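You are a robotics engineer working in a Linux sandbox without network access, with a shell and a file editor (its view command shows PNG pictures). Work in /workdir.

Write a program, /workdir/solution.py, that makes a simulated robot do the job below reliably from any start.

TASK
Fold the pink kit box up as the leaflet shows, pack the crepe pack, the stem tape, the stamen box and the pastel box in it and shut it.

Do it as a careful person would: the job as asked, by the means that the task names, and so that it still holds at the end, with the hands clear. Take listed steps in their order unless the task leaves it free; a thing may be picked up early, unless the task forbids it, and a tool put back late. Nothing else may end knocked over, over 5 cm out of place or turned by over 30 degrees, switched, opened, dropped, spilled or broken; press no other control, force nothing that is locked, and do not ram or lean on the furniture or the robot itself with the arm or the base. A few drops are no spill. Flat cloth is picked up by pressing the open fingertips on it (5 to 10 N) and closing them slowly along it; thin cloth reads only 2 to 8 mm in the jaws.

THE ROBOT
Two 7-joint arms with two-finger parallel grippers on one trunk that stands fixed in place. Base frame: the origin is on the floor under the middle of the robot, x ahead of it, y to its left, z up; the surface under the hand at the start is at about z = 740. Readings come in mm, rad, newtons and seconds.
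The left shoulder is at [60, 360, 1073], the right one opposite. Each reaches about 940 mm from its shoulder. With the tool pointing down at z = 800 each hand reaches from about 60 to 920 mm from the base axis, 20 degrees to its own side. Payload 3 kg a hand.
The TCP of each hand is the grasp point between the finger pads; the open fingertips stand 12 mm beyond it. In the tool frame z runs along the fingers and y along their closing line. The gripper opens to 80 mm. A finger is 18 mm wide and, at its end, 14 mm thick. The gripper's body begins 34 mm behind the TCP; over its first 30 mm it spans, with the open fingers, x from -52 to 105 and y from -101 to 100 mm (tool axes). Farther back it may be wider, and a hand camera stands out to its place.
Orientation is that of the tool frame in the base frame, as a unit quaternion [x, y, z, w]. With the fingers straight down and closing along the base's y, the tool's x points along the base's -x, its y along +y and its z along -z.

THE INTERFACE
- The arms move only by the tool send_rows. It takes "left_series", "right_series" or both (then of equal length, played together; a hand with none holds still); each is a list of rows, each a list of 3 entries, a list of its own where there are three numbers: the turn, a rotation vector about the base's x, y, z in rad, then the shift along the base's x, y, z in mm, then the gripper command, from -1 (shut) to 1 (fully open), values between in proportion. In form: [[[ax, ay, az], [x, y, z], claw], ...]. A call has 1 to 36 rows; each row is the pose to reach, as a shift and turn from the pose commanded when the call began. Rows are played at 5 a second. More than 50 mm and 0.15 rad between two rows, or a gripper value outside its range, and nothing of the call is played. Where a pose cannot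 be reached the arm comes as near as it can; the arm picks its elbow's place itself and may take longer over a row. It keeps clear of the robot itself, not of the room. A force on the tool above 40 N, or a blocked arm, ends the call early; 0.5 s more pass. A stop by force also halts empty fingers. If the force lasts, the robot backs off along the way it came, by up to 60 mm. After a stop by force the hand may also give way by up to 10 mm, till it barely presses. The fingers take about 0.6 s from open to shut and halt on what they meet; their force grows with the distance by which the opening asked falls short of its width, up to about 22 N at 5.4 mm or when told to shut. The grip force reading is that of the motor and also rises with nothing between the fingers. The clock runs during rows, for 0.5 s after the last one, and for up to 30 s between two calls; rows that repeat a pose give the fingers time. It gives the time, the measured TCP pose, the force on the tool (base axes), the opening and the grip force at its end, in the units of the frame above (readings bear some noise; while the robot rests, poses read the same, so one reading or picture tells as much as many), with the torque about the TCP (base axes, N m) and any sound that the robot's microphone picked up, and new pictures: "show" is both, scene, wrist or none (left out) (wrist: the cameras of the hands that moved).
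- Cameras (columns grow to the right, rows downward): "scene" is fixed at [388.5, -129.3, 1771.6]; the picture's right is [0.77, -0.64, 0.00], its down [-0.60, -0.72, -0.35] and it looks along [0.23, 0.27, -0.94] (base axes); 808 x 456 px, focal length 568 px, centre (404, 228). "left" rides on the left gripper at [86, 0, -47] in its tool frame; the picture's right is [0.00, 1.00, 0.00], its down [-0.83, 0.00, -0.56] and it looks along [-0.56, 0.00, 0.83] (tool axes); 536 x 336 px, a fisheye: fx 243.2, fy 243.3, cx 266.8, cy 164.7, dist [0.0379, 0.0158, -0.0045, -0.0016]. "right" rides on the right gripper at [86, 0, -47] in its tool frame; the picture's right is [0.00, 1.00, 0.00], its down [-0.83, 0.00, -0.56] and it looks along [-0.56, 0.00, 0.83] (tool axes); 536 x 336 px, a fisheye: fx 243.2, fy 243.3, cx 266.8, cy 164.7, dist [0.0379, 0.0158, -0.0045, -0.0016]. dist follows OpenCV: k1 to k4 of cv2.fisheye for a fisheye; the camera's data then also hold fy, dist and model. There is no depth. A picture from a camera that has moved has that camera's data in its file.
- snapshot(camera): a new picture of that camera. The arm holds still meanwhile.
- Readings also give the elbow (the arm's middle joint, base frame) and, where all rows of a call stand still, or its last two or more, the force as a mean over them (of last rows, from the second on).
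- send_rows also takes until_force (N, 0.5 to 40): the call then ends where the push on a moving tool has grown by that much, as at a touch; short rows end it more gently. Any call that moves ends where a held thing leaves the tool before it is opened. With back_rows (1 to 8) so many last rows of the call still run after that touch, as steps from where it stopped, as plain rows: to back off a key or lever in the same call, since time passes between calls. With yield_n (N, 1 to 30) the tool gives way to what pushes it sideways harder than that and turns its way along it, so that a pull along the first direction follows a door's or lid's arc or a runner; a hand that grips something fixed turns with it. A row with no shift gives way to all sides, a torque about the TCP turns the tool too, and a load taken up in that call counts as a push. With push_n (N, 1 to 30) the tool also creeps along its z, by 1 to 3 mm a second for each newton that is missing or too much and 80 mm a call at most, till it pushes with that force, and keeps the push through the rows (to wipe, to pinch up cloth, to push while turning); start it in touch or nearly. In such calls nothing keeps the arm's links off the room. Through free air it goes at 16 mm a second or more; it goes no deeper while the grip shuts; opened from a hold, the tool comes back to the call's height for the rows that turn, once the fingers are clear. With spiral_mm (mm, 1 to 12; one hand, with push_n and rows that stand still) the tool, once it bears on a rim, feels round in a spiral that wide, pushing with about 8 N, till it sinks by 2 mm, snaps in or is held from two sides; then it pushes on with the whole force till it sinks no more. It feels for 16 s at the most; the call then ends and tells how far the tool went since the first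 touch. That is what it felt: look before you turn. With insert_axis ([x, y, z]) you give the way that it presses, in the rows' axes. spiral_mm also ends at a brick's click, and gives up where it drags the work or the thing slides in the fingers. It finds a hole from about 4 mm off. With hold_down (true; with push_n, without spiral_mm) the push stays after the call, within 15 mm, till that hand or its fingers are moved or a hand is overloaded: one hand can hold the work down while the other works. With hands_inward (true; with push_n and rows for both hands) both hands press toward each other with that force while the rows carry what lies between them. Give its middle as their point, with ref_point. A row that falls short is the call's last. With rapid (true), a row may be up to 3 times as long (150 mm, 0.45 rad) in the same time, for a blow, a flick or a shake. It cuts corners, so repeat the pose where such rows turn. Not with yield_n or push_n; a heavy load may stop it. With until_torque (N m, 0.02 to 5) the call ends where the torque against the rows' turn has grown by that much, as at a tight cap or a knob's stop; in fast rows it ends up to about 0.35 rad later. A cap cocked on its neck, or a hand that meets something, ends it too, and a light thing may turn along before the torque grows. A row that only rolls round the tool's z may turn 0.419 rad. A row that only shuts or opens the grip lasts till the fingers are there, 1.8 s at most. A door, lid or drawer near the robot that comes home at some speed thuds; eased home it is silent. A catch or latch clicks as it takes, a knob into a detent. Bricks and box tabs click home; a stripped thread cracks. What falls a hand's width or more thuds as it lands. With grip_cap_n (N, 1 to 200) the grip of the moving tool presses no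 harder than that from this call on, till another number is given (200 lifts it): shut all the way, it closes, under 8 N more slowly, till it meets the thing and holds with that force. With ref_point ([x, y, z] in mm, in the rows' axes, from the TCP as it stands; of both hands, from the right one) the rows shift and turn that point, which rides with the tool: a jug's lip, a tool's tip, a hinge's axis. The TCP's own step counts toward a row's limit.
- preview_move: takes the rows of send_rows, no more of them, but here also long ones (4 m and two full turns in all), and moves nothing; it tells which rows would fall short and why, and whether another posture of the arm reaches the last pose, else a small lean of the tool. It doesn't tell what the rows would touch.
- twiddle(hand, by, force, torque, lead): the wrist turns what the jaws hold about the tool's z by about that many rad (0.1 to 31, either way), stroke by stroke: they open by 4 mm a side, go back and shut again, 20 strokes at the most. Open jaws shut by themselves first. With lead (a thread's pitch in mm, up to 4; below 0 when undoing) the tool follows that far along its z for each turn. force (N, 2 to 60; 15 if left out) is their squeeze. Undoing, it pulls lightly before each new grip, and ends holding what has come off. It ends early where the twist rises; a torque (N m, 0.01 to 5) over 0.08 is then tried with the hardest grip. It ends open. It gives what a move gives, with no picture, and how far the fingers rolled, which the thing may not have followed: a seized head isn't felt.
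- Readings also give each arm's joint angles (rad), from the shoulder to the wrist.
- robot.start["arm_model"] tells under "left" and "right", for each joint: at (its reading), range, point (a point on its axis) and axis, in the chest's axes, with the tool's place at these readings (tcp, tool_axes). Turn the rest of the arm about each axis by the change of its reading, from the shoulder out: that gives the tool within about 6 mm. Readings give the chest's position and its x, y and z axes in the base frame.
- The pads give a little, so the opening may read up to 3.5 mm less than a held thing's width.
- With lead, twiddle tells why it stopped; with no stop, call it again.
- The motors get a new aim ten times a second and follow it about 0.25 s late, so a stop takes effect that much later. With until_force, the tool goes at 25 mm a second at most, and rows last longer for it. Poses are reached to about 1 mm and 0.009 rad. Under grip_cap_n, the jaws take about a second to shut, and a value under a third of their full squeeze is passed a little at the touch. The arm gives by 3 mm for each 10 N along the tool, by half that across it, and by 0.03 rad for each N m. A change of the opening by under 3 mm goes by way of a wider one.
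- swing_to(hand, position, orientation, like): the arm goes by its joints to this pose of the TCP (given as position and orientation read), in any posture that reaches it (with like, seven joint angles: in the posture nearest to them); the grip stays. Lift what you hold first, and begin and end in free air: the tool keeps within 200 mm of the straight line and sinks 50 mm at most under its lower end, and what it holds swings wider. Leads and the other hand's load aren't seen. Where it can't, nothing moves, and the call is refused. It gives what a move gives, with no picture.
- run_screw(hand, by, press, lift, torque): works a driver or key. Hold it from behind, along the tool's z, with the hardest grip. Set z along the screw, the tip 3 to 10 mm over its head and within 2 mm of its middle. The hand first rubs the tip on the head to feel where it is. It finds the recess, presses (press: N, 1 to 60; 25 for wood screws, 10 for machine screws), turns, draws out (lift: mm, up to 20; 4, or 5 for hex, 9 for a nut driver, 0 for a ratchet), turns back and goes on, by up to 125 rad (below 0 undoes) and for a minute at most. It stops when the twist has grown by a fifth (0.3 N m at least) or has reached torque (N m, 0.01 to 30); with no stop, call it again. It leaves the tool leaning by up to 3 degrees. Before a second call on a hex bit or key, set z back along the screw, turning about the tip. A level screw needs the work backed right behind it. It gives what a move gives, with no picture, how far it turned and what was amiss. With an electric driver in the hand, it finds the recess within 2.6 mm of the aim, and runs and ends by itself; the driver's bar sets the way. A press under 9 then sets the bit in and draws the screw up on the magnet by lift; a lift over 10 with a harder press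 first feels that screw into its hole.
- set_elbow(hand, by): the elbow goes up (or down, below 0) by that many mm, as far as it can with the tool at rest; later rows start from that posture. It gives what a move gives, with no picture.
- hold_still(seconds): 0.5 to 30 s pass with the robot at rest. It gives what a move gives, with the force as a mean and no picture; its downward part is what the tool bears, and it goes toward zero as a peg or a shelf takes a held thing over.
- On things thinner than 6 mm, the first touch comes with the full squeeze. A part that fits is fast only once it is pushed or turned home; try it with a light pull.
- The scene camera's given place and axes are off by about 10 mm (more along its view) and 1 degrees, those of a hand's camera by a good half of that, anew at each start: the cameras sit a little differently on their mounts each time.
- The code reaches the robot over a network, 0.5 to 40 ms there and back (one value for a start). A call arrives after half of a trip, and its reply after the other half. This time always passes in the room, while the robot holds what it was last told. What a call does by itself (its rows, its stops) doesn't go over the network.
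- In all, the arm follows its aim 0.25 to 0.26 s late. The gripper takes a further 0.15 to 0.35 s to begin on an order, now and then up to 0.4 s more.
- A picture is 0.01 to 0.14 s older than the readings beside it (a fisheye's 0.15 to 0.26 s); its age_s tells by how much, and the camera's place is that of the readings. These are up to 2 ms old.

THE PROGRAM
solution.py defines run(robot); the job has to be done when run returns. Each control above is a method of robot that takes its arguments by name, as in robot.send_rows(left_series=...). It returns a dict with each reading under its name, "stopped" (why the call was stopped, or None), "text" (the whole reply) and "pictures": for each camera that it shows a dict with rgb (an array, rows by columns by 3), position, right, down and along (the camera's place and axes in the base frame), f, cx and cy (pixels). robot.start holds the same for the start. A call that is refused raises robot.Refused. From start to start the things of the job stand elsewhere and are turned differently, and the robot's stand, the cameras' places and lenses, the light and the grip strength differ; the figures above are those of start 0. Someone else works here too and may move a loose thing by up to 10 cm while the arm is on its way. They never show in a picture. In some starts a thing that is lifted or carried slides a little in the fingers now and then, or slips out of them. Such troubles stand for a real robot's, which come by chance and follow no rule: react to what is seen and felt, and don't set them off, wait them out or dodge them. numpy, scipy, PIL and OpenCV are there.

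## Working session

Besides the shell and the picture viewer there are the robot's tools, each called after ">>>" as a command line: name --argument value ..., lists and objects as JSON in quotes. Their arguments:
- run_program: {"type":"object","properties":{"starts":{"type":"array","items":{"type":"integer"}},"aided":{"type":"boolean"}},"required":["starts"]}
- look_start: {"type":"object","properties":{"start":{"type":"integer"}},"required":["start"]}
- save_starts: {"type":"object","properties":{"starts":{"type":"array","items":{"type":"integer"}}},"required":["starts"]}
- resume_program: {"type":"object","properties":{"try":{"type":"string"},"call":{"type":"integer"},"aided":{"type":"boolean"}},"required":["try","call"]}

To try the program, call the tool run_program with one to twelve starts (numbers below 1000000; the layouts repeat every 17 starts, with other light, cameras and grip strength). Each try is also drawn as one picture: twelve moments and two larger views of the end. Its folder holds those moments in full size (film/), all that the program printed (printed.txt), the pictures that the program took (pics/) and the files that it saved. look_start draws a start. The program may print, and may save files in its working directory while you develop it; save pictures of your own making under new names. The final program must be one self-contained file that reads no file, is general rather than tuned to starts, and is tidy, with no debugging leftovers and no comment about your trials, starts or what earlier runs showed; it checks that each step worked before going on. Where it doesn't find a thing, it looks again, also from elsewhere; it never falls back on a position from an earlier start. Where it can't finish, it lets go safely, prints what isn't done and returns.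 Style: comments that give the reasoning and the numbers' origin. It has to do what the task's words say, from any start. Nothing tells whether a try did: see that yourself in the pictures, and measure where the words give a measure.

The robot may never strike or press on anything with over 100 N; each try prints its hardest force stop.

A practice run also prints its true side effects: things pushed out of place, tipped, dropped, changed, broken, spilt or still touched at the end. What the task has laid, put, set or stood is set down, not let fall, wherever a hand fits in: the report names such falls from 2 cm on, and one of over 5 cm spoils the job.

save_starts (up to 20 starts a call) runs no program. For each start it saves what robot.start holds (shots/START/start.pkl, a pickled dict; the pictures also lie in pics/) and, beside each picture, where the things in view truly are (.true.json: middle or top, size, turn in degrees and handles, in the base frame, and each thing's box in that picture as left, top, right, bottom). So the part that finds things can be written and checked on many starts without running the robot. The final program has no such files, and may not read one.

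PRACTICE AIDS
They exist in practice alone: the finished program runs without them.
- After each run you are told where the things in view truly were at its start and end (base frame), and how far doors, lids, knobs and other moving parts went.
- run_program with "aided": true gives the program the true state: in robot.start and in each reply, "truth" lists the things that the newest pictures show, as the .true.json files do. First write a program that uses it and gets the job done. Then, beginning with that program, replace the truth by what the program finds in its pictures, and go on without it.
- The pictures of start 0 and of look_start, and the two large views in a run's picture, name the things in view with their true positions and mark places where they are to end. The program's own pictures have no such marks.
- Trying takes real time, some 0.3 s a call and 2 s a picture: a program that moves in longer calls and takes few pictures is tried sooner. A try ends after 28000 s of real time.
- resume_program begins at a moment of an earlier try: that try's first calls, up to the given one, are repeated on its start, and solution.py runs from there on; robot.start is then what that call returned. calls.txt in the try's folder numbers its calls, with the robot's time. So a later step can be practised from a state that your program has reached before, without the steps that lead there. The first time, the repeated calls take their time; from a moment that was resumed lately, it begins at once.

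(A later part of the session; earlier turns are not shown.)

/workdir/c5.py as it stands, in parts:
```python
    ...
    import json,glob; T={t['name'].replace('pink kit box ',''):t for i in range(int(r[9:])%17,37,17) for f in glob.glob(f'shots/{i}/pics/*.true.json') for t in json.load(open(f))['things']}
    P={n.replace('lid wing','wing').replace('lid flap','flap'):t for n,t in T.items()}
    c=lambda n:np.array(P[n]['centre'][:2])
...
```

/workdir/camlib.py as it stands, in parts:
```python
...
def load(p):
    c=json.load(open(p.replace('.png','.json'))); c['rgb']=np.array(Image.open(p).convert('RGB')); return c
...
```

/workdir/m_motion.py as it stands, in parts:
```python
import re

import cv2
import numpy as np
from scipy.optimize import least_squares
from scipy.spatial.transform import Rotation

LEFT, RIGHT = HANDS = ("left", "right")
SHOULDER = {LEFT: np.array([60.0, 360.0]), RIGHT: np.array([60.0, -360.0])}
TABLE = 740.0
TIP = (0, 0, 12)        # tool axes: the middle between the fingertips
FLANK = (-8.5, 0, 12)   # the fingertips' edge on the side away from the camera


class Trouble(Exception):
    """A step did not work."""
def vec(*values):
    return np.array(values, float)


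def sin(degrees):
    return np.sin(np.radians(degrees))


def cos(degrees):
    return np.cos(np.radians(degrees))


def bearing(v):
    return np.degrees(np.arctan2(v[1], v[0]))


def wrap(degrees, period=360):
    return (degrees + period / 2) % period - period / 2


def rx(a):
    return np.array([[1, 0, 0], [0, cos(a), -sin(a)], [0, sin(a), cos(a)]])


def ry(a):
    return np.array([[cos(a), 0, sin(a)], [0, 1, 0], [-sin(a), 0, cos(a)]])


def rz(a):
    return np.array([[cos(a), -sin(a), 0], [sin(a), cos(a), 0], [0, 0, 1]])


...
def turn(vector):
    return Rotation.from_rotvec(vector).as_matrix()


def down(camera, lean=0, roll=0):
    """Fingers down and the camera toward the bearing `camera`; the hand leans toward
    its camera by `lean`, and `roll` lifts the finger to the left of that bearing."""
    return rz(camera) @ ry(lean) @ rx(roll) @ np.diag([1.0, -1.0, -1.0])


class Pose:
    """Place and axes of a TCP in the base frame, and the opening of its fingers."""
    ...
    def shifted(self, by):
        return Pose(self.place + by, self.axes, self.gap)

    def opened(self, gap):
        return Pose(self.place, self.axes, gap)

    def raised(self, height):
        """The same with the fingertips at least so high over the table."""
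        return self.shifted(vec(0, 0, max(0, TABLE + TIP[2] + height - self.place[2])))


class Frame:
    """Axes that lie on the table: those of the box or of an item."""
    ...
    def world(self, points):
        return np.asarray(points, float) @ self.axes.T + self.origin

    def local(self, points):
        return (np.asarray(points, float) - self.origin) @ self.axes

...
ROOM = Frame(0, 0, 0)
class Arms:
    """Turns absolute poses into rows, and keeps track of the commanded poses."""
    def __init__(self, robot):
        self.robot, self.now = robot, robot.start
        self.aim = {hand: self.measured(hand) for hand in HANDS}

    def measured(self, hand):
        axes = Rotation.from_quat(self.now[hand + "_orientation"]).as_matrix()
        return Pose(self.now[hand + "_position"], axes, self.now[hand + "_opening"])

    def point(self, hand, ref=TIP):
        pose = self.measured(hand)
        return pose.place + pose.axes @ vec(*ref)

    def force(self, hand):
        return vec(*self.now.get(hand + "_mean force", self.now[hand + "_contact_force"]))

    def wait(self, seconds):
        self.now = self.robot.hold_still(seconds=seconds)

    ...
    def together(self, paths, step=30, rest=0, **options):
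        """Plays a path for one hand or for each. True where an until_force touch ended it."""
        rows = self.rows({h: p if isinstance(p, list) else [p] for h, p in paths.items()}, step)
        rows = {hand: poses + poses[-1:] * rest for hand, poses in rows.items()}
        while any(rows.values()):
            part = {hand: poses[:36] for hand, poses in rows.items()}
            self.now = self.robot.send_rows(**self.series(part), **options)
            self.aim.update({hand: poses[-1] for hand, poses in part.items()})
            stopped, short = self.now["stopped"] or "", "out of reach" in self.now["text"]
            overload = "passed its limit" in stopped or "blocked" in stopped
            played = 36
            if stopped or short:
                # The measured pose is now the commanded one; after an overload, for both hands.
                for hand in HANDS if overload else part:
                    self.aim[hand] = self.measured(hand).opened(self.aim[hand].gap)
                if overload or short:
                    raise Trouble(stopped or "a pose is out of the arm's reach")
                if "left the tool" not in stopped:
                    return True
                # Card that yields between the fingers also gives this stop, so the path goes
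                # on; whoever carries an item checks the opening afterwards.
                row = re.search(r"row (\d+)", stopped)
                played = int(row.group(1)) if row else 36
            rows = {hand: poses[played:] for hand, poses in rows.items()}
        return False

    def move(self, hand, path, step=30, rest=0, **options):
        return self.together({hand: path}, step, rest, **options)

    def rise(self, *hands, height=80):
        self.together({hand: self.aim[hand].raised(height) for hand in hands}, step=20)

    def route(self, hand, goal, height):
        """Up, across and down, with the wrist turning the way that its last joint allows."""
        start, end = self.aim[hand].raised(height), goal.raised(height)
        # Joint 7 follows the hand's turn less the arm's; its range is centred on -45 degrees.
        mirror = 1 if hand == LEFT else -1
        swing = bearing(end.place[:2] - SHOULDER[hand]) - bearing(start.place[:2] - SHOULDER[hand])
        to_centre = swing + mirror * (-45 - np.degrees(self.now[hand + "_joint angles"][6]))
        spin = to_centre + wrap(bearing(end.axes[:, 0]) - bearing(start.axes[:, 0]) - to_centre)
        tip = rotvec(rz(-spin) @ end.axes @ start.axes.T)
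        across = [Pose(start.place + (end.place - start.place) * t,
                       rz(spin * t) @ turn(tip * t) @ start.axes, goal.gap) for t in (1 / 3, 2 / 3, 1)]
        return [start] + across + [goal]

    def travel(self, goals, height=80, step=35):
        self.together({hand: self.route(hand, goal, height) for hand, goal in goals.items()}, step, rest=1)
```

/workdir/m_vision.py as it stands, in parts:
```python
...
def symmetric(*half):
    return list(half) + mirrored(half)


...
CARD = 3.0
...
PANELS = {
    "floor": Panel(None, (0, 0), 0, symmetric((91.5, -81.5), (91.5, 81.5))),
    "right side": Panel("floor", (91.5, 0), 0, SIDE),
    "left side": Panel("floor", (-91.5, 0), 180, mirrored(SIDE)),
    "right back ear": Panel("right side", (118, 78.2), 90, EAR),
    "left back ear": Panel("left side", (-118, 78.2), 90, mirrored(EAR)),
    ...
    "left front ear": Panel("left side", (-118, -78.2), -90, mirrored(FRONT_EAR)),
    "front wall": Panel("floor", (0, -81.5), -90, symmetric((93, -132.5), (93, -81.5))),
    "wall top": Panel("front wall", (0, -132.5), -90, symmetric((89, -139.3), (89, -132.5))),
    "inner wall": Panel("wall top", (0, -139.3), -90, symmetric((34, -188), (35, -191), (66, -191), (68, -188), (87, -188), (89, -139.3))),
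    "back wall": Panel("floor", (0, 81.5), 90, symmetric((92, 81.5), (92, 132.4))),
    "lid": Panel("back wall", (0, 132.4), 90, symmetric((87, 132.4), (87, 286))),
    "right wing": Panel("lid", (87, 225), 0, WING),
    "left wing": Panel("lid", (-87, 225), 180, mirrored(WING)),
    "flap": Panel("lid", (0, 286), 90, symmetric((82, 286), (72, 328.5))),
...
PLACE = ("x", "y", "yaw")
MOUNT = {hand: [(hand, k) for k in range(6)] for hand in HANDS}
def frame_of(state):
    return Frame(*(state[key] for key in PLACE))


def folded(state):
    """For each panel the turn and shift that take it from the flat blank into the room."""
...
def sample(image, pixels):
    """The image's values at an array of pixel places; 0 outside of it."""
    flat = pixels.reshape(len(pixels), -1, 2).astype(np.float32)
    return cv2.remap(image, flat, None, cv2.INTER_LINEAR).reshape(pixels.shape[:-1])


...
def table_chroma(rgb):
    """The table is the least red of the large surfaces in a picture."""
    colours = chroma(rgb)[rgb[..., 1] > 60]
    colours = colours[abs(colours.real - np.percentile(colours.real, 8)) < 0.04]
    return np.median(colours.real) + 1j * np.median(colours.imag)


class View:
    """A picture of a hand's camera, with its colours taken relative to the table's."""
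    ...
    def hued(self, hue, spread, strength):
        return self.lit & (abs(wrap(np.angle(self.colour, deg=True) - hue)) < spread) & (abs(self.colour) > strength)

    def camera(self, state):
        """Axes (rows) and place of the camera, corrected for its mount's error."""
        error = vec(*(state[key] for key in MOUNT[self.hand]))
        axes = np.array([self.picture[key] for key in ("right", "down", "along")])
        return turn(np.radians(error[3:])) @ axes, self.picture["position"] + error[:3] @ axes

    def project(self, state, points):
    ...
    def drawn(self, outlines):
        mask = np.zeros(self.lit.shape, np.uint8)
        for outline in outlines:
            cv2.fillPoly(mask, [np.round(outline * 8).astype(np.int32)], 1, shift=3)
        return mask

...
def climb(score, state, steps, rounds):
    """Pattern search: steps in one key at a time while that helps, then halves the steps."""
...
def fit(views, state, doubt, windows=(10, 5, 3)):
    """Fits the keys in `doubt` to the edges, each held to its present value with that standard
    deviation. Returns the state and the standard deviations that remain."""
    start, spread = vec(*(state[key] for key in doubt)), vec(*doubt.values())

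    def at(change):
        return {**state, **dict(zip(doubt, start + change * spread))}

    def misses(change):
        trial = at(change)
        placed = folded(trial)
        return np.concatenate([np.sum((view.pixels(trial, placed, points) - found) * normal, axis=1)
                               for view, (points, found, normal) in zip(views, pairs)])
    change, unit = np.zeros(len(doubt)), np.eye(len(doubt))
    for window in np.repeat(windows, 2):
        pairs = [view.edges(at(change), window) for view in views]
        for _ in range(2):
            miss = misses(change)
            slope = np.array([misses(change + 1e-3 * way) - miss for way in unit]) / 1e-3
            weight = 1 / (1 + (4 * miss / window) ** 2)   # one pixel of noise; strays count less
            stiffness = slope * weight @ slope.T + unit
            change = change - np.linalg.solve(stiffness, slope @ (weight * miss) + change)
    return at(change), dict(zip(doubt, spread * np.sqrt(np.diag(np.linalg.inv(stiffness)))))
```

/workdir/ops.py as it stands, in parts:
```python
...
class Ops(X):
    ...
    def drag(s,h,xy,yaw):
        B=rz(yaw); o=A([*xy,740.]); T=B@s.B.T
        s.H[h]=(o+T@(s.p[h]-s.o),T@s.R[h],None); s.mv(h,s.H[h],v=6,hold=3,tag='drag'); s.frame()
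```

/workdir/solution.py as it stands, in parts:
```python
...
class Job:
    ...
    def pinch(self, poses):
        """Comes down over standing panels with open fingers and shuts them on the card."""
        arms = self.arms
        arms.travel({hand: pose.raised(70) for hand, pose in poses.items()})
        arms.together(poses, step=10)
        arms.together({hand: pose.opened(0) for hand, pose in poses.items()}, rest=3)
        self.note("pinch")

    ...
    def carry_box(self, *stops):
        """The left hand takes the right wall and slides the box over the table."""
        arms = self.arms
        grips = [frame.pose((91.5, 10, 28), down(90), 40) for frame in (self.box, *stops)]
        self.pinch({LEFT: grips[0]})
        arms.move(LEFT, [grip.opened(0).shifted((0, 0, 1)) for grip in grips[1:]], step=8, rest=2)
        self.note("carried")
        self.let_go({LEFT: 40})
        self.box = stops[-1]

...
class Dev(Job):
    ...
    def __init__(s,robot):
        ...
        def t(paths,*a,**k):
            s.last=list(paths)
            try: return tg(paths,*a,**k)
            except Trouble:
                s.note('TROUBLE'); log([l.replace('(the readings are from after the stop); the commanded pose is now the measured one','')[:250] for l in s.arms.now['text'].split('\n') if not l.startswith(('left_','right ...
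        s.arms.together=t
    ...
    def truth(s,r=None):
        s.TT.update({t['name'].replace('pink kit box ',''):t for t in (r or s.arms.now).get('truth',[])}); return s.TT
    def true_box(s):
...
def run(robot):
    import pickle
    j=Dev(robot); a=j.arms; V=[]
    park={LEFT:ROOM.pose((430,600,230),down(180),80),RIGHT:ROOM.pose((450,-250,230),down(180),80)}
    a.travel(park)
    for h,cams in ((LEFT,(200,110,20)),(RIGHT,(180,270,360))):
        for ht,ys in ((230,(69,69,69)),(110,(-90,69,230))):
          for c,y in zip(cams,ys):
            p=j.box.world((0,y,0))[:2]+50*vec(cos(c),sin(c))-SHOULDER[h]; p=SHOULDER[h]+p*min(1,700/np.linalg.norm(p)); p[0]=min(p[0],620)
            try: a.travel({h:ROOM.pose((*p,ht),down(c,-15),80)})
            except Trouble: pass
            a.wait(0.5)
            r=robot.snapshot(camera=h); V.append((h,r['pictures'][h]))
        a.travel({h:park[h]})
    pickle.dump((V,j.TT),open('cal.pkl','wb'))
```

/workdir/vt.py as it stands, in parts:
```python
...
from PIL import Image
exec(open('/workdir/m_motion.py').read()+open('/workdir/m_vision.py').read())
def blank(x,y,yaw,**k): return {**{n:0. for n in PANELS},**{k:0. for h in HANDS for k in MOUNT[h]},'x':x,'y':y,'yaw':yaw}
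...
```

View /workdir/v/a.png

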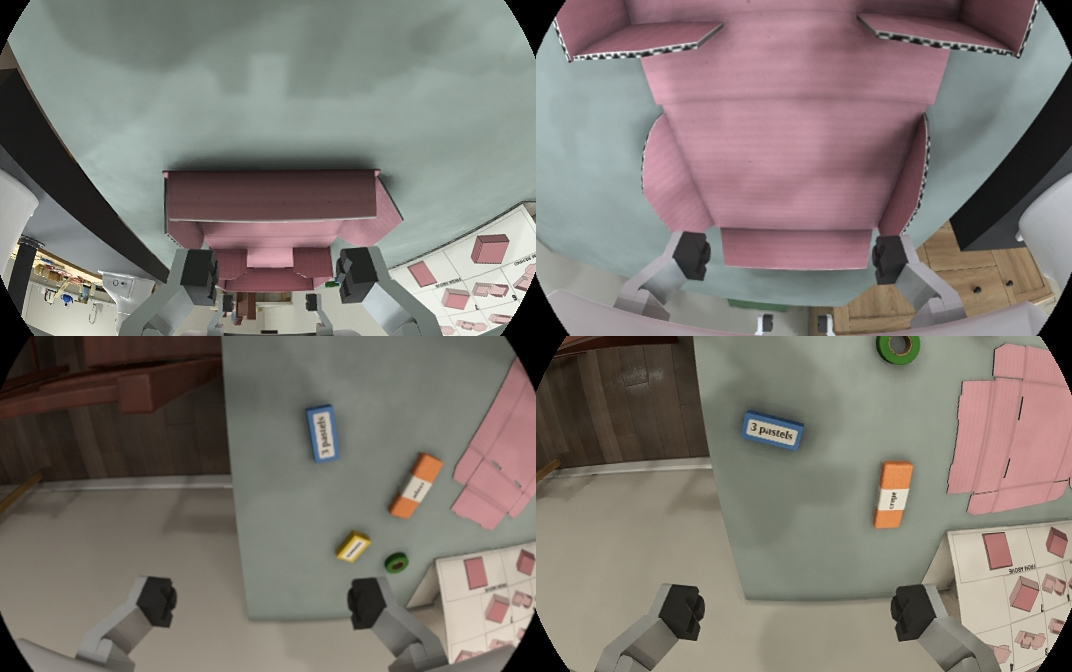

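```bash
cd /workdir
python - <<'E'
s=open('m_motion.py').read()
s=s.replace("from scipy.optimize import least_squares\n","")
s=s.replace("import re\n","import re\nfrom functools import partial\n")
s=s.replace("FLANK = (-8.5, 0, 12)   # the fingertips' edge on the side away from the camera\n","")
s=s.replace("self.robot, self.now = robot, robot.start","self.robot, self.now, self.clicks = robot, robot.start, 0")
s=s.replace("""            stopped, short = self""","""            self.clicks += "".join(re.findall("heard:.*", self.now["text"])).count("click")
            stopped, short = self""")
open('m_motion.py','w').write(s)
E
cat > m_sight.py <<'E'


def misfit(views, state):
    """How much bare table the model covers, as a share of the pink that it covers."""
    placed = folded(state)
    masks = [view.silhouette(state, placed) > 0 for view in views]
    return ((100 + sum(view.table[mask].sum() for view, mask in zip(views, masks)))
            / (1 + sum(view.pink[mask].sum() for view, mask in zip(views, masks))))


def search(views, state):
    """Finds the box anywhere on the table, from a first guess at every eighth of a turn."""
    score = partial(agreement, views)
    x, y = GRID[peak(cv2.GaussianBlur(from_above(views, state, [view.pink for view in views]), (0, 0), 16))]
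    return max((climb(score, {**state, "x": x, "y": y, "yaw": yaw}, {"x": 40, "y": 40, "yaw": 15}, 3)
                for yaw in range(-135, 225, 45)), key=score)


def track(views, state, watched=()):
    """Follows the box from its expected state. The `watched` creases are tried at all angles;
    a degree off the expected one costs 3 pixels, so a hidden panel keeps its angle."""
    score = partial(agreement, views)
    state = climb(score, state, {"x": 6, "y": 6, "yaw": 2}, 2)
    for name in watched:
        expected = state[name]
        state = max(({**state, name: angle} for angle in (expected, *range(-10, 125, 10))),
                    key=lambda trial: score(trial) - 3 * abs(trial[name] - expected))
    return fit(views, state, {"x": 5, "y": 5, "yaw": 2, **{name: 3 for name in PANELS if state[name]}})


# ---------------------------------------------------------------- the items and how they are seen

CELL = 5
GRID = np.stack(np.meshgrid(np.arange(150.0, 1050, CELL), np.arange(-550.0, 700, CELL), indexing="ij"), axis=-1)


def peak(image):
    return np.unravel_index(np.argmax(image), image.shape)


def from_above(views, state, masks, height=0):
    """For each cell of a plane over the table, the share of its views in which a mask is set."""
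    points = np.insert(GRID.reshape(-1, 2), 2, TABLE + height, axis=1)
    hits = seen = 0
    for view, mask in zip(views, masks):
        pixels = view.project(state, points).reshape(GRID.shape)
        # The fingers hide the picture from row 235 down, the lens its outer 40 columns.
        clear = np.all((pixels > (40, 0)) & (pixels < (496, 235)), axis=-1)
        hits, seen = hits + clear * sample(mask.astype(np.float32), pixels), seen + clear
    return (hits / np.maximum(seen, 1)).astype(np.float32)


class Chart:
    """What some views show of the table top, cell by cell."""

    def __init__(self, views, state):
        self.views, self.state = views, state
        self.bare = from_above(views, state, [view.table for view in views])
        # A table is convex, so whatever lies outside its hull is floor or furniture.
        solid = cv2.morphologyEx(np.uint8(self.bare > 0.6), cv2.MORPH_OPEN, np.ones((3, 3)))
        patches = cv2.findContours(solid, cv2.RETR_EXTERNAL, cv2.CHAIN_APPROX_SIMPLE)[0]
        self.top = np.zeros_like(solid)
        if patches:
            cv2.fillConvexPoly(self.top, cv2.convexHull(max(patches, key=cv2.contourArea)), 1)

    def clutter(self, points):
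        """The share of these points that lie over something that stands on the table."""
        return sample((1 - self.bare) * self.top, (points[:, 1::-1] - GRID[0, 0, ::-1]) / CELL).mean()

    def free_spot(self, low, high):
        """The place within a rectangle that has most bare table round it, and that radius."""
        room = CELL * cv2.distanceTransform(cv2.medianBlur(np.uint8(self.bare > 0.4), 3), cv2.DIST_L2, 5)
        best = peak(room * np.all((GRID >= low) & (GRID <= high), axis=-1))
        return GRID[best], room[best]


class Item:
    """`colour` is its hue against the table's, the hue's spread and its least strength;
    `spot` its place in the box and the bearing of its length there."""

    def __init__(self, name, size, colour, spot):
        self.name, self.colour, self.spot = name, colour, spot
        self.length, self.width, self.height = size
        self.round = self.length == self.width
        outline = [(cos(a), sin(a)) for a in range(0, 360, 20)] if self.round else symmetric((1, -1), (1, 1))
        self.corners = np.array([(x / 2, y / 2, z) for x, y in outline for z in (0, 1)]) * size
        self.frame = None

    def silhouette(self, view, state):
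        pixels = view.project(state, frame_of(state).world(self.corners))
        return view.drawn([cv2.convexHull(pixels.astype(np.float32))]).astype(np.float32)

    def find(self, chart):
        """Lays the item's outline on the densest patch of its colour. None if there is none."""
        masks = [view.hued(*self.colour).astype(np.float32) for view in chart.views]
        coloured = from_above(chart.views, chart.state, masks, self.height) * chart.top
        x, y = GRID[peak(cv2.GaussianBlur(coloured, (0, 0), self.length / 3 / CELL))]
        # White labels cover up to two thirds of a top, so other colours count little against it.
        votes = [cv2.GaussianBlur(mask, (0, 0), 1.5) - 0.2 for mask in masks]

        def score(state):
            return sum(float(np.vdot(self.silhouette(view, state), vote)) for view, vote in zip(chart.views, votes))
        best = max((climb(score, {**chart.state, "x": x, "y": y, "yaw": yaw}, {"x": 6, "y": 6, "yaw": 12}, 5)
                    for yaw in (0, 60, 120)), key=score)
        shapes = [self.silhouette(view, best) for view in chart.views]
        if any(np.vdot(shape, mask) > 100 + 0.2 * shape.sum() for shape, mask in zip(shapes, masks)):
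            return frame_of(best)
        return None


# In packing order. The spots leave room for the fingers, which are 26 mm thick at the walls' top.
ITEMS = (("crepe pack", (110, 42, 17), (-38, 14, 0.35), (15, 42, 180)),
         ("pastel box", (70, 32, 16), (130, 25, 0.2), (-3, -24, -90)),
         ("stamen box", (55, 36, 17), (-79, 11, 0.4), (50, -20, 180)),
         ("stem tape", (48, 48, 16), (-122, 22, 0.35), (-53, -15, 190)))
E
python - <<'E'
s=open('/workdir/m_vision.py').read()
s=s.replace('''each held to its present value with that standard
    deviation. Returns the state and the standard deviations that remain."""''','''each held to its present value with that
    standard deviation."""''')
s=s.replace("return at(change), dict(zip(doubt, spread * np.sqrt(np.diag(np.linalg.inv(stiffness)))))","return at(change)")
open('/workdir/m_vision.py','w').write(s)
E
cat > m_job.py <<'E'


# ---------------------------------------------------------------- the job

SIDE_OF = {LEFT: 1, RIGHT: -1}
OTHER = {LEFT: RIGHT, RIGHT: LEFT}
HIGH = 230   # fingertips this high clear the upright lid (206 mm)
ASIDE = {LEFT: ROOM.pose((430, 560, HIGH), down(120), 80), RIGHT: ROOM.pose((450, -200, HIGH), down(240), 80)}

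# Places of the box where both arms reach the creases that are next without their wrists
# meeting, and where it keeps off the robot's plate (x < 170) and the leaflet (x > 780).
MIDDLE = (0, 69, 0)   # of the flat blank, which sweeps a radius of 273 mm about it
TURNING_SPOT = vec(470, 300)
TRAY_PLACE, WING_PLACE, LID_PLACE = Frame(520, 250, 95), Frame(640, 200, 95), Frame(470, 170, 10)
PARKING = (330, -330), (720, -85)


class Flap:
    """What stands out beyond a crease, and how it is worked. The fingers, `gap` apart, bend it
    by `bend` with the hand leaning by `lean`. `holder` is the other hand's place on the card,
    its camera's bearing and its lean."""

    def __init__(self, name, bend=0, lean=0, holder=None, gap=50, width=None, beyond=0):
        panel = PANELS[name]
        self.name, self.bend, self.lean, self.holder, self.gap = name, bend, lean, holder, gap
        self.out, self.width = panel.out, panel.width if width is None else width
        self.crease = panel.crease + beyond * rz(panel.out)[:, 0]
        # At the front, which faces the leaflet, the camera is turned to the box.
        self.camera_in = panel.out == -90
        self.thickness = 2 * beyond
        # A crease that is held for 15 s keeps about 0.6 of its bend.
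        self.rest = min(90, 0.58 * bend)


SIDES = {LEFT: Flap("right side", 150, 25, (-55, 0, 180, 5)), RIGHT: Flap("left side", 150, 25, (55, 0, 0, 5))}
INNER = Flap("wall top", 170, 0, (0, 115, 90, 15), gap=36, width=52, beyond=3.5)
FRONT = Flap("front wall", holder=INNER.holder, width=52.5)
# The lid has no catch. The right wing and the flap are folded short of a right angle, so
# that they spring against the walls and hold it by friction.
WINGS = {LEFT: Flap("right wing", 100, 20, (-52, 220, 180, 5), gap=36), RIGHT: Flap("left wing", 158, 20, (52, 220, 0, 5), gap=36)}
TUCK = Flap("flap", 138, 20, (0, 165, -90, 10))
LID = Flap("back wall")


class Job:
    def __init__(self, robot):
        self.robot, self.arms = robot, Arms(robot)
        self.items = [Item(*values) for values in ITEMS]
        self.state = dict.fromkeys([*PLACE, *PANELS, *MOUNT[LEFT], *MOUNT[RIGHT]], 0.0)
        self.table, self.chart = {}, None

    @property
    def box(self):
        return frame_of(self.state)

    def at(self, point, axes, gap, ref=TIP):
        return self.box.pose(point, axes, gap, ref)

    def steps(self):
        yield "find the blank and the items", self.find_things
        yield "make room for folding", self.make_room
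        for hand, side in SIDES.items():
            yield f"raise the {side.name}", partial(self.fold, hand, side)
        for hand, end in ((LEFT, 1), (RIGHT, -1), (LEFT, -1), (RIGHT, 1)):
            name = f"{OTHER[hand]} {'back' if end > 0 else 'front'} ear"
            yield f"fold the {name} in", partial(self.fold_ear, hand, end, name)
        yield "crease the inner wall", partial(self.fold, LEFT, INNER)
        yield "raise and lock the front wall", self.lock_front
        yield "slide the box out for the wings", partial(self.slide_box, WING_PLACE)
        for hand, wing in WINGS.items():
            yield f"raise the {wing.name}", partial(self.fold, hand, wing)
        yield "turn the box for packing", partial(self.slide_box, LID_PLACE)
        yield "raise the flap", partial(self.fold, LEFT, TUCK)
        for item in self.items:
            yield f"pack the {item.name}", partial(self.pack, item)
        yield "shut the lid", self.shut

    def until(self, done, attempt, look, tries=4):
        """Repeats an attempt, each followed by a new look, till its result is there."""
        why = "the result is not seen"
        for _ in range(tries):
            if done():
                return
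            try:
                attempt()
            except Trouble as trouble:
                why = str(trouble)
            self.let_go()
            look()
        if not done():
            raise Trouble(why)

    def let_go(self):
        """Opens shut fingers a little and lifts the hands straight up."""
        arms = self.arms
        arms.together({hand: pose.opened(pose.gap or arms.measured(hand).gap + 8) for hand, pose in arms.aim.items()}, rest=1)
        arms.rise(*HANDS)

    # ---- looking

    def views(self, *hands):
        self.arms.wait(0.5)   # a picture is up to 0.26 s older than the camera's reported place
        pictures = {hand: self.robot.snapshot(camera=hand)["pictures"][hand] for hand in hands}
        return [View(hand, picture, self.table.setdefault(hand, table_chroma(picture["rgb"])))
                for hand, picture in pictures.items()]

    def view_over(self, hand, place, height, camera):
        """A view about `place`, from within the arm's reach and well short of the leaflet."""
        arm = place[:2] - SHOULDER[hand]
        x, y = SHOULDER[hand] + arm * np.clip(np.linalg.norm(arm), 400, 700) / np.linalg.norm(arm)
        pose = ROOM.pose((min(x, 620), y, height), down(camera, -15), 80)
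        self.arms.travel({hand: pose, OTHER[hand]: ASIDE[OTHER[hand]]})
        return self.views(hand)[0]

    def overview(self, place):
        """Both hands look down on a place from either side."""
        x, y = np.clip(place[:2], (420, 0), (600, 300))
        self.arms.travel({hand: ROOM.pose((x, y + 110 * side, HIGH), down(90 * side, 5), 80)
                          for hand, side in SIDE_OF.items()}, height=HIGH)
        return self.views(*HANDS)

    def look(self, *watched):
        for elsewhere in (0, 0, -80, 80):
            views = self.overview(self.box.world(MIDDLE) + elsewhere)
            state = track(views, self.state, watched)
            if misfit(views, state) < 0.04:
                self.state = state
                return
            self.state = search(views, self.state)
        raise Trouble("the box is not seen in the shape that it should have")

    def hover(self, poses):
        """Goes to above the poses, and checks with the first hand's camera that the box is still
        there. The two arms' readings differ by 1 to 2 mm, so this also makes that hand exact."""
        self.arms.travel({hand: pose.raised(80) for hand, pose in poses.items()})
        views = self.views(next(iter(poses)))
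        state = track(views, self.state)
        if misfit(views, state) > 0.04 or np.linalg.norm(frame_of(state).world(MIDDLE) - self.box.world(MIDDLE)) > 6:
            raise Trouble("the box has moved")
        self.state = state

    def calibrate(self):
        """The flat blank is a known pattern: views of it give each camera's mount error."""
        for hand, cameras in ((LEFT, (200, 110, 20)), (RIGHT, (180, 270, 360))):
            views = [self.view_over(hand, self.box.world(MIDDLE), HIGH, cameras[0])]
            views += [self.view_over(hand, self.box.world((0, y, 0)) + 50 * rz(camera)[:, 0], 110, camera)
                      for y, camera in zip((-90, 69, 230), cameras)]
            doubt = {"x": 30, "y": 30, "yaw": 10, **dict(zip(MOUNT[hand], (6, 6, 12, 0.7, 0.7, 0.7)))}
            state = fit(views, self.state, doubt, (20, 10, 5, 3))
            if misfit(views, state) > 0.01:
                return False
            self.state = state
        return True

    def find_blank(self):
        for place in ((520, 200), (600, 300), (450, 50), (520, 200)):
            views = self.overview(place)
            self.state = search(views, self.state)
            if misfit(views, self.state) < 0.15 and self.calibrate():
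                return
        raise Trouble("no flat pink blank is seen")

    def survey(self):
        """The right hand looks over its half of the table and into the box for the items."""
        views = []
        for stops in ([(self.box.origin, 270), (vec(620, -100), 0), (vec(540, -180), 270)],
                      [(vec(620, 150), 0), (vec(400, 0), 180), (vec(620, -350), 270)]):
            views += [self.view_over(RIGHT, place, HIGH, camera) for place, camera in stops]
            self.chart = Chart(views, self.state)
            for item in self.items:
                item.frame = item.find(self.chart)
            if all(item.frame for item in self.items):
                return
        raise Trouble("not seen: " + ", ".join(item.name for item in self.items if not item.frame))

    def find_things(self):
        self.find_blank()
        self.survey()

    # ---- room for the work

    def make_room(self):
        def clear(item):   # of the blank's sweep and of the hands beside it
            return np.linalg.norm(item.frame.world(item.corners)[:, :2] - TURNING_SPOT, axis=1).min() > 320
        for item in self.items:
            self.until(partial(clear, item), partial(self.shift, item, False), self.survey)
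        self.look()
        self.slide_blank(TURNING_SPOT, None, 30)
        self.slide_blank(TURNING_SPOT, TRAY_PLACE.yaw, 30)
        self.slide_blank(TRAY_PLACE.world(MIDDLE)[:2], TRAY_PLACE.yaw, 12)
        self.calibrate()

    def slide_blank(self, middle, yaw, slack):
        def missing():
            return middle - self.box.world(MIDDLE)[:2], 0 if yaw is None else wrap(yaw - self.box.yaw)

        def attempt():
            # The card follows about three quarters of the fingers' way.
            shift, spin = missing()
            spin = np.clip(spin / 0.75, -40, 40)
            shift = shift / 0.75 + self.box.axes[:2, 0] * 54 * np.radians(spin)
            self.stroke(shift * min(1, 110 / np.linalg.norm(shift)), spin)
        self.until(lambda: np.linalg.norm(missing()[0]) < slack and abs(missing()[1]) < slack / 3, attempt, self.look, tries=14)

    def stroke(self, shift, spin):
        """Both hands press lightly on the flat blank and slide and turn it about its floor."""
        def pads(t, height):
            frame = Frame(*self.box.world((0, 15, 0))[:2] + shift * t, 5 + spin * (t - 0.5))
            return {hand: frame.pose((0, 118 * side, height), down(100 * side, 15), 40) for hand, side in SIDE_OF.items()}
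        arms = self.arms
        arms.travel(pads(0, 12))
        arms.together(pads(0, 1.5), step=2, rest=1)
        arms.together({hand: [pads(t, 1.5)[hand] for t in np.linspace(0.2, 1, 5)] for hand in HANDS}, step=8, rest=1)

    def slide_box(self, goal):
        """The left hand takes the right wall and slides the box over the table."""
        def attempt():
            start = self.box
            frames = [Frame(*(start.origin + (goal.origin - start.origin) * t)[:2], start.yaw + wrap(goal.yaw - start.yaw) * t)
                      for t in np.linspace(0, 1, 6)]
            grips = [frame.pose((91.5, 10, 28), down(90), 40) for frame in frames]
            self.hover({LEFT: grips[0], RIGHT: ASIDE[RIGHT]})
            self.pinch({LEFT: grips[0]})
            self.arms.move(LEFT, [grip.opened(0).shifted((0, 0, 1)) for grip in grips], step=8, rest=2)
        self.until(lambda: np.linalg.norm(goal.origin - self.box.origin) < 15 and abs(wrap(goal.yaw - self.box.yaw)) < 5,
                   attempt, self.look)

    # ---- creases

    def hold(self, hand, pose):
        """Presses the box on the table with 22 N; the arm gives by 2.7 N/mm along the tool, 4 across."""
        arms = self.arms
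        arms.move(hand, pose.shifted((0, 0, 10)), step=20)
        arms.move(hand, pose.shifted((0, 0, -5)), step=2, rest=3)
        wrong = arms.force(hand) - vec(0, 0, 22)
        arms.move(hand, arms.aim[hand].shifted(np.clip(wrong / vec(4, 4, 2.7), -6, 6)), step=2, rest=3)
        if arms.force(hand)[2] < 12:
            raise Trouble("the holding hand finds nothing to press on")

    def flank(self, flap, reach, height, lean=0, swivel=0, roll=0, finger=0):
        """The pose with the flanks of both fingertips toward a flap, `reach` beyond its crease.
        With `finger` (1 or -1) that holds for the outer corner of one fingertip."""
        frame = Frame(*self.box.world(flap.crease)[:2], self.box.yaw + flap.out)
        aside = finger * (flap.gap / 2 + 12)
        pose = frame.pose((reach, aside, height), down(swivel, lean, roll), flap.gap, (-8.5, -aside, 12))
        return Pose(pose.place, pose.axes @ rz(180 * flap.camera_in), pose.gap)

    def push_on(self, hand, flap):
        return self.arms.force(hand) @ rz(self.box.yaw + flap.out)

    def take_up(self, hand, flap, angle):
        """The other hand holds the box down, and this one pries the flap up if it lies flat."""
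        x, y, camera, lean = flap.holder
        holder = self.at((x, y, CARD), down(camera, lean), 80)
        self.hover({hand: self.flank(flap, flap.width + 5, 0), OTHER[hand]: holder})
        floor = self.feel_table(hand, flap) if self.state[flap.name] < 15 else None
        self.hold(OTHER[hand], holder)
        if floor is not None:
            self.pry(hand, flap, floor, angle)

    def feel_table(self, hand, flap):
        """The table's height beside a flap, as this arm reads it."""
        arms = self.arms
        beside = partial(self.flank, flap, flap.width + 6, swivel=4, finger=1)
        arms.move(hand, beside(8), step=20)
        arms.move(hand, beside(-2.5), step=1.5, rest=3)
        floor = arms.point(hand)[2] - TABLE
        arms.move(hand, beside(floor + 5), step=3)
        return floor

    def pry(self, hand, flap, floor, angle):
        """No finger fits under flat card. So one fingertip pushes on the cut edge and lifts it by
        friction; the other, which stays low, then goes under it and raises the flap."""
        arms, width = self.arms, flap.width
        first = partial(self.flank, flap, swivel=4, finger=1)
        # The tip hovers a third of the card's thickness over the table, so that it does not drag.
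        low = floor + 1
        arms.move(hand, first(width + 5, low + 1.5), step=1.5, rest=3)
        low -= np.clip(arms.measured(hand).place[2] - arms.aim[hand].place[2], -1.5, 1.5)
        arms.move(hand, first(width + 3.5, low), step=0.7, rest=1)
        reach = width - 3.5
        for _ in range(4):
            arms.move(hand, first(reach, low), step=0.7, rest=3)
            push = self.push_on(hand, flap) @ (1, 0, -0.4)   # less what is mere friction
            if push > 6:
                break
            reach -= (9.5 - push) / 3
        else:
            raise Trouble(f"the edge of the {flap.name} is not felt")
        roll = np.degrees(6.5 / (flap.gap + 24))
        arms.move(hand, first(reach - 0.5, low + 6.5, roll=roll), step=1.5, rest=1)
        arms.move(hand, self.flank(flap, reach - 0.5, low, swivel=-4, roll=roll, finger=-1), step=3)
        arms.move(hand, [self.flank(flap, (reach + 2) * cos(a), width * sin(a) - 7, swivel=-4 * (a < 25), finger=-1)
                         for a in np.linspace(15, angle, 6)], step=3, rest=3)
        if self.push_on(hand, flap)[0] < 1:
            raise Trouble(f"the {flap.name} does not come up")
        arms.move(hand, self.flank(flap, width + 8, width * sin(angle) - 4), step=8)

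    def fold(self, hand, flap):
        """Bends a flap far past its angle and keeps it there, so that it springs back to it."""
        arms, width, radius = self.arms, flap.width, flap.width - 10
        # The flanks push on the flap's edge up to 60 degrees, then the tips on its face.
        way = [(width + 6, 7, 0), (width - 3, 7, 0)]
        way += [(width * cos(a) + 1.5, width * sin(a) - 10, flap.lean * (a - 30) / 60) for a in (40, 60)]
        way += [(radius * cos(a) + 1.5 * sin(a), 1.5 + radius * sin(a) - 1.5 * cos(a) + flap.thickness * a / 180,
                 flap.lean * min(1, (a - 30) / 60)) for a in np.linspace(75, flap.bend, 8)]

        def attempt():
            self.take_up(hand, flap, 50)
            path = [self.flank(flap, *point) for point in way]
            arms.move(hand, path, step=6, rest=3)
            arms.wait(15)
            arms.move(hand, path[:4:-1] + [self.flank(flap, width + 6, radius + 5, flap.lean)], step=8)
            self.state[flap.name] = flap.rest
            # Panels on its ends meet the table on the way and bend back a little.
            self.state.update({name: -5 for name, panel in PANELS.items() if panel.parent == flap.name})
        self.until(lambda: self.state[flap.name] > flap.rest - 12, attempt, partial(self.look, flap.name), tries=6)

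    def pinch(self, poses):
        """Comes down over standing panels with open fingers and shuts them on the card."""
        arms = self.arms
        arms.together(poses, step=10)
        arms.together({hand: pose.opened(0) for hand, pose in poses.items()}, rest=3)
        if not all(0.8 < arms.measured(hand).gap < 9 for hand in poses):
            raise Trouble("the fingers do not hold the card")

    def fold_ear(self, hand, end, name):
        """Twists an ear about its upright crease while the other hand holds the far wall."""
        arms, side = self.arms, SIDE_OF[hand]

        def grip(angle, gap=0):
            along, wall = vec(-side * sin(angle), end * cos(angle), 0), ry(4 * side)
            return self.at(vec(side * 91.5, end * 78.2, 0) + wall @ (41 * along + vec(0, 0, 35)),
                           wall @ down(bearing(-along), 8), gap)

        def attempt():
            start = self.state[name]
            grips = {hand: grip(start, 44), OTHER[hand]: self.at((-side * 91.5, -end * 55, 33), down(end * 90, -10), 40)}
            self.hover(grips)
            self.pinch(grips)
            arms.move(hand, [grip(angle) for angle in np.linspace(start, 148, 11)], step=14, rest=3)
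            arms.wait(8)
            arms.move(hand, [grip(angle) for angle in np.linspace(148, 90, 5)], step=14, rest=3)
            arms.together({each: arms.aim[each].opened(30) for each in HANDS}, rest=1)
            self.state[name] = 85
        self.until(lambda: self.state[name] > 68, attempt, partial(self.look, name))

    def lock_front(self):
        """One finger stands the front wall up from outside. The other rolls the inner wall down
        over the ears, and squeezes it to the wall till its tabs click into the floor's slots."""
        arms, clicks = self.arms, self.arms.clicks

        def straddle(inward, height, roll, gap):
            return self.at((0, -81.5 + inward, height), rx(roll) @ down(0, -8), gap, (0, gap / 2, 12))

        def attempt():
            self.take_up(LEFT, FRONT, 70)
            arms.travel({LEFT: straddle(-55, 26, 20, 80)}, height=100)
            arms.move(LEFT, [straddle(-30, 28, 20, 80), straddle(-15, 36, 25, 80), straddle(-1, 40, 32, 80)], step=5, rest=3)
            arms.wait(10)
            for gap in (60, 50, 42):
                arms.move(LEFT, straddle(-1, 40, 32, gap), rest=3)
            arms.move(LEFT, [straddle(-1, z, roll, 42) for z, roll in ((38, 18), (36, 9), (33, 0), (25, 0))], step=4, rest=1)
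            for gap, z in ((36, 19), (30, 14)):
                arms.move(LEFT, straddle(-1, z, 0, gap), step=2, rest=3)
            arms.move(LEFT, straddle(-1, 13, 0, 24).opened(0), step=2, rest=3)
            # The tabs are 3 mm longer than there is room; rocking walks them over the floor.
            for z, roll in ((15, -6), (13, 6)) * 8:
                if arms.clicks < clicks + 2:
                    arms.move(LEFT, straddle(-1, z, roll, arms.measured(LEFT).gap).opened(0), step=4, rest=3)
            arms.move(LEFT, straddle(-1, 15, 0, arms.measured(LEFT).gap).opened(0), step=4, rest=1)
            self.state.update({"front wall": 90, "wall top": 85, "inner wall": 95})
        self.until(lambda: arms.clicks > clicks and self.state["front wall"] > 80, attempt, partial(self.look, "front wall"), tries=6)

    # ---- the items

    def grasp(self, item):
        """The grasp within reach that keeps the hand clearest of other things, and whether it fits
        into the box: across the item, with only the lean that lifts the camera over the walls."""
        options = []
        for camera in range(0, 360, 15 if item.round else 90):
            span = item.length if camera % 180 else item.width
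            gap = min(80, span + 24)
            fingers = np.array([(x, side * (gap / 2 + y), 0) for x in (-12, 0, 12) for y in (4, 12, 20) for side in (1, -1)])
            body = np.array([(x, y, -50) for x in (-40, 0, 40) for y in (-110, -80, 80, 110)] + [(105, y, -40) for y in (-25, 0, 25)])
            for lean in (-4, -20):
                pose = item.frame.pose((0, 0, 8), down(camera, lean), gap)
                # The wrist, 210 mm behind the TCP, reaches 300 to 785 mm from the shoulder, and its
                # last joint cannot turn the camera 30 to 60 degrees to the left of the arm.
                arm = (pose.place - 210 * pose.axes[:, 2])[:2] - SHOULDER[RIGHT]
                if span < 72 and 300 < np.linalg.norm(arm) < 785 and abs(wrap(bearing(pose.axes[:, 0]) - bearing(arm) - 45)) > 28:
                    fits = span == item.width and lean == -4
                    risks = [self.chart.clutter(pose.place + points @ pose.axes.T) for points in (fingers, body)]
                    options.append((2 * risks[0] + risks[1] + 0.3 * (span > item.width) + 0.3 * (lean < -4), pose, fits))
        if not options:
            raise Trouble(f"the {item.name} is out of reach")
        return min(options, key=lambda option: option[0])[1:]

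    def holds(self, item):
        return self.arms.measured(RIGHT).gap > item.width - 8

    def pick(self, item):
        """Looks at the item from just above it, and takes it once it lies where it is aimed at."""
        arms = self.arms
        for _ in range(4):
            pose, fits = self.grasp(item)
            arms.travel({RIGHT: pose.raised(60)})
            aimed, seen = item.frame, item.find(Chart(self.views(RIGHT), self.state))
            if not seen or np.linalg.norm(seen.origin - aimed.origin) > 20:
                break
            item.frame = seen
            twist = 0 if item.round else wrap(seen.yaw - aimed.yaw, 180)
            if abs(twist) < 12:
                pose = Pose(seen.origin + rz(twist) @ (pose.place - aimed.origin), rz(twist) @ pose.axes, pose.gap)
                if arms.move(RIGHT, [pose.raised(35), pose], step=10, until_force=6):
                    raise Trouble(f"the fingers meet something beside the {item.name}")
                arms.move(RIGHT, pose.opened(0), rest=3)
                if self.holds(item):
                    return fits
                break
        raise Trouble(f"the {item.name} is not where it was seen")

    def set_down(self, item, pose, height):
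        """Carries the item at that height and lowers it till it bears. Gives how far above the pose that is."""
        arms = self.arms
        arms.travel({RIGHT: pose.raised(height)}, height, step=25)
        if not self.holds(item):
            raise Trouble(f"the {item.name} has slipped out")
        arms.move(RIGHT, pose.shifted((0, 0, -1.5)), step=4, until_force=3)
        return arms.measured(RIGHT).place[2] - pose.place[2]

    def shift(self, item, into_box):
        """Takes an item into the box, or else to a free spot where any grasp is within reach."""
        spot, room = self.chart.free_spot(*PARKING)
        fits = self.pick(item)
        if into_box and fits:
            x, y, camera = item.spot
            # It may come to rest on another item, but not on a wall.
            if self.set_down(item, self.at((x, y, CARD + 8), down(camera, -4), 0), 80) < 20:
                return
        axes = self.arms.aim[RIGHT].axes
        height = 80 if into_box and fits else 32
        self.set_down(item, ROOM.pose((*spot, 8), rz(270 - bearing(axes[:, 0])) @ axes, 0), height)

    def pack(self, item):
        def inside():   # the walls' middles
            return np.all(abs(self.box.local(item.frame.world(item.corners))[:, :2]) < (91.5, 81.5))
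        self.until(inside, partial(self.shift, item, True), self.survey, tries=6)

    # ---- the lid

    def on_lid(self, angle, radius):
        """The fingertips on the lid's outside, `radius` from its crease. The first 90 degrees
        of `angle` stand the back wall up, the second 90 bring the lid down."""
        radius, height = (radius + 51, 1.5) if angle <= 90 else (radius, 52.5)
        return self.flank(LID, radius * cos(angle) + 1.5 * sin(angle), height + radius * sin(angle) - 1.5 * cos(angle), 27)

    def astride(self, angle, reach, depth=28):
        """One fingertip on the lid, the other by the right wing: `depth` below it, `reach` from its middle."""
        on_lid, on_wing = (vec(0, 81.5, 52.5) + rx(angle) @ vec(x, 110, z) for x, z in ((50, -4), (reach, depth)))
        gap = np.linalg.norm(on_wing - on_lid)
        y = (on_wing - on_lid) / gap
        x = np.cross(y, -vec(0, sin(35), cos(35)))
        x /= np.linalg.norm(x)
        return self.at((on_lid + on_wing) / 2, np.c_[x, y, np.cross(x, y)], gap)

    def lift_lid(self):
        """Swings the flat lid up by its right wing, so that it stays high enough to get behind it."""
        arms = self.arms

        def swing(angle, gap=0):
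            return self.at(vec(0, 81.5, 1.5) + rx(angle) @ vec(86, 150 + 2 * (angle > 0), 27), rx(angle) @ down(90, 22), gap)
        holder = self.at((0, -79, 54), down(-90, 40), 80, (8.5, 0, 12))
        self.hover({LEFT: swing(0, 76), RIGHT: holder})
        self.hold(RIGHT, holder)
        self.pinch({LEFT: swing(0, 76)})
        arms.move(LEFT, [swing(angle) for angle in np.linspace(8, 70, 6)], step=8, rest=3)
        arms.wait(10)
        arms.move(LEFT, [swing(55), swing(40)], step=8, rest=3)
        arms.move(LEFT, swing(40, 76), rest=1)
        arms.move(LEFT, swing(40, 76).shifted(-35 * swing(40).axes[:, 2]))

    def shut(self):
        arms = self.arms

        def before_flap(reach, height=74):
            return self.at((0, -81.5 - reach, height), down(-90, 40), 50, (-8.5, 0, 12))

        def attempt():
            if self.state["back wall"] < 18:
                self.lift_lid()
            else:
                holder = self.at((0, -79, 54), down(-90, 40), 80, (8.5, 0, 12))
                arms.travel({RIGHT: holder.raised(80)})
                self.hold(RIGHT, holder)
            arms.travel({LEFT: self.flank(LID, 222, 62, 27)}, height=190)
            arms.move(LEFT, [self.flank(LID, 204 * cos(a) - 9, 204 * sin(a) - 18, 27) for a in (25, 40, 55, 65)]
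                      + [self.on_lid(78, 125), self.on_lid(90, 120)], step=7, rest=3)
            # The left wing finds its own way in; one finger guides the right one past its wall.
            arms.move(LEFT, [self.astride(100, 120, -4), self.astride(110, 116), self.astride(122, 116)], step=8, rest=3)
            for angle, reach in ((122, 100), (122, 85), (130, 85), (140, 85), (152, 85), (152, 105)):
                arms.move(LEFT, self.astride(angle, reach), step=4, rest=3)
            arms.move(LEFT, [self.astride(152, 105, -4), self.on_lid(152, 90)], step=8, rest=3)
            # The right hand bends the flap in behind the front wall.
            arms.move(RIGHT, [before_flap(-8), before_flap(10)], step=4, rest=2)
            arms.move(LEFT, self.on_lid(160, 88), step=4, rest=3)
            arms.move(RIGHT, before_flap(-9), step=3, rest=3)
            arms.move(LEFT, [self.on_lid(angle, 90) for angle in (163, 166, 169)], step=1.5, rest=3)
            arms.move(RIGHT, before_flap(50, 80), step=8)
            arms.move(LEFT, self.on_lid(178, 90), step=2, rest=3)
            arms.wait(15)
            self.state.update({"back wall": 90, "lid": 90, "right wing": 88, "left wing": 92, "flap": 88})
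        self.until(lambda: self.state["back wall"] + self.state["lid"] > 176, attempt, partial(self.look, "back wall", "lid"))


def run(robot):
    job = Job(robot)
    steps = list(job.steps())
    for index, (_, step) in enumerate(steps):
        try:
            step()
        except (Trouble, robot.Refused) as trouble:
            print(f"Stopped: {trouble}. Not done: {'; '.join(name for name, _ in steps[index:])}.")
            break
    try:
        job.let_go()
        job.arms.travel(ASIDE, height=HIGH)
    except (Trouble, robot.Refused) as trouble:
        print(f"The hands could not go aside: {trouble}.")
E
cat > dev.py <<'E'


import sys,pickle,time,traceback
LOG=open('log.txt','w')
def log(*a):
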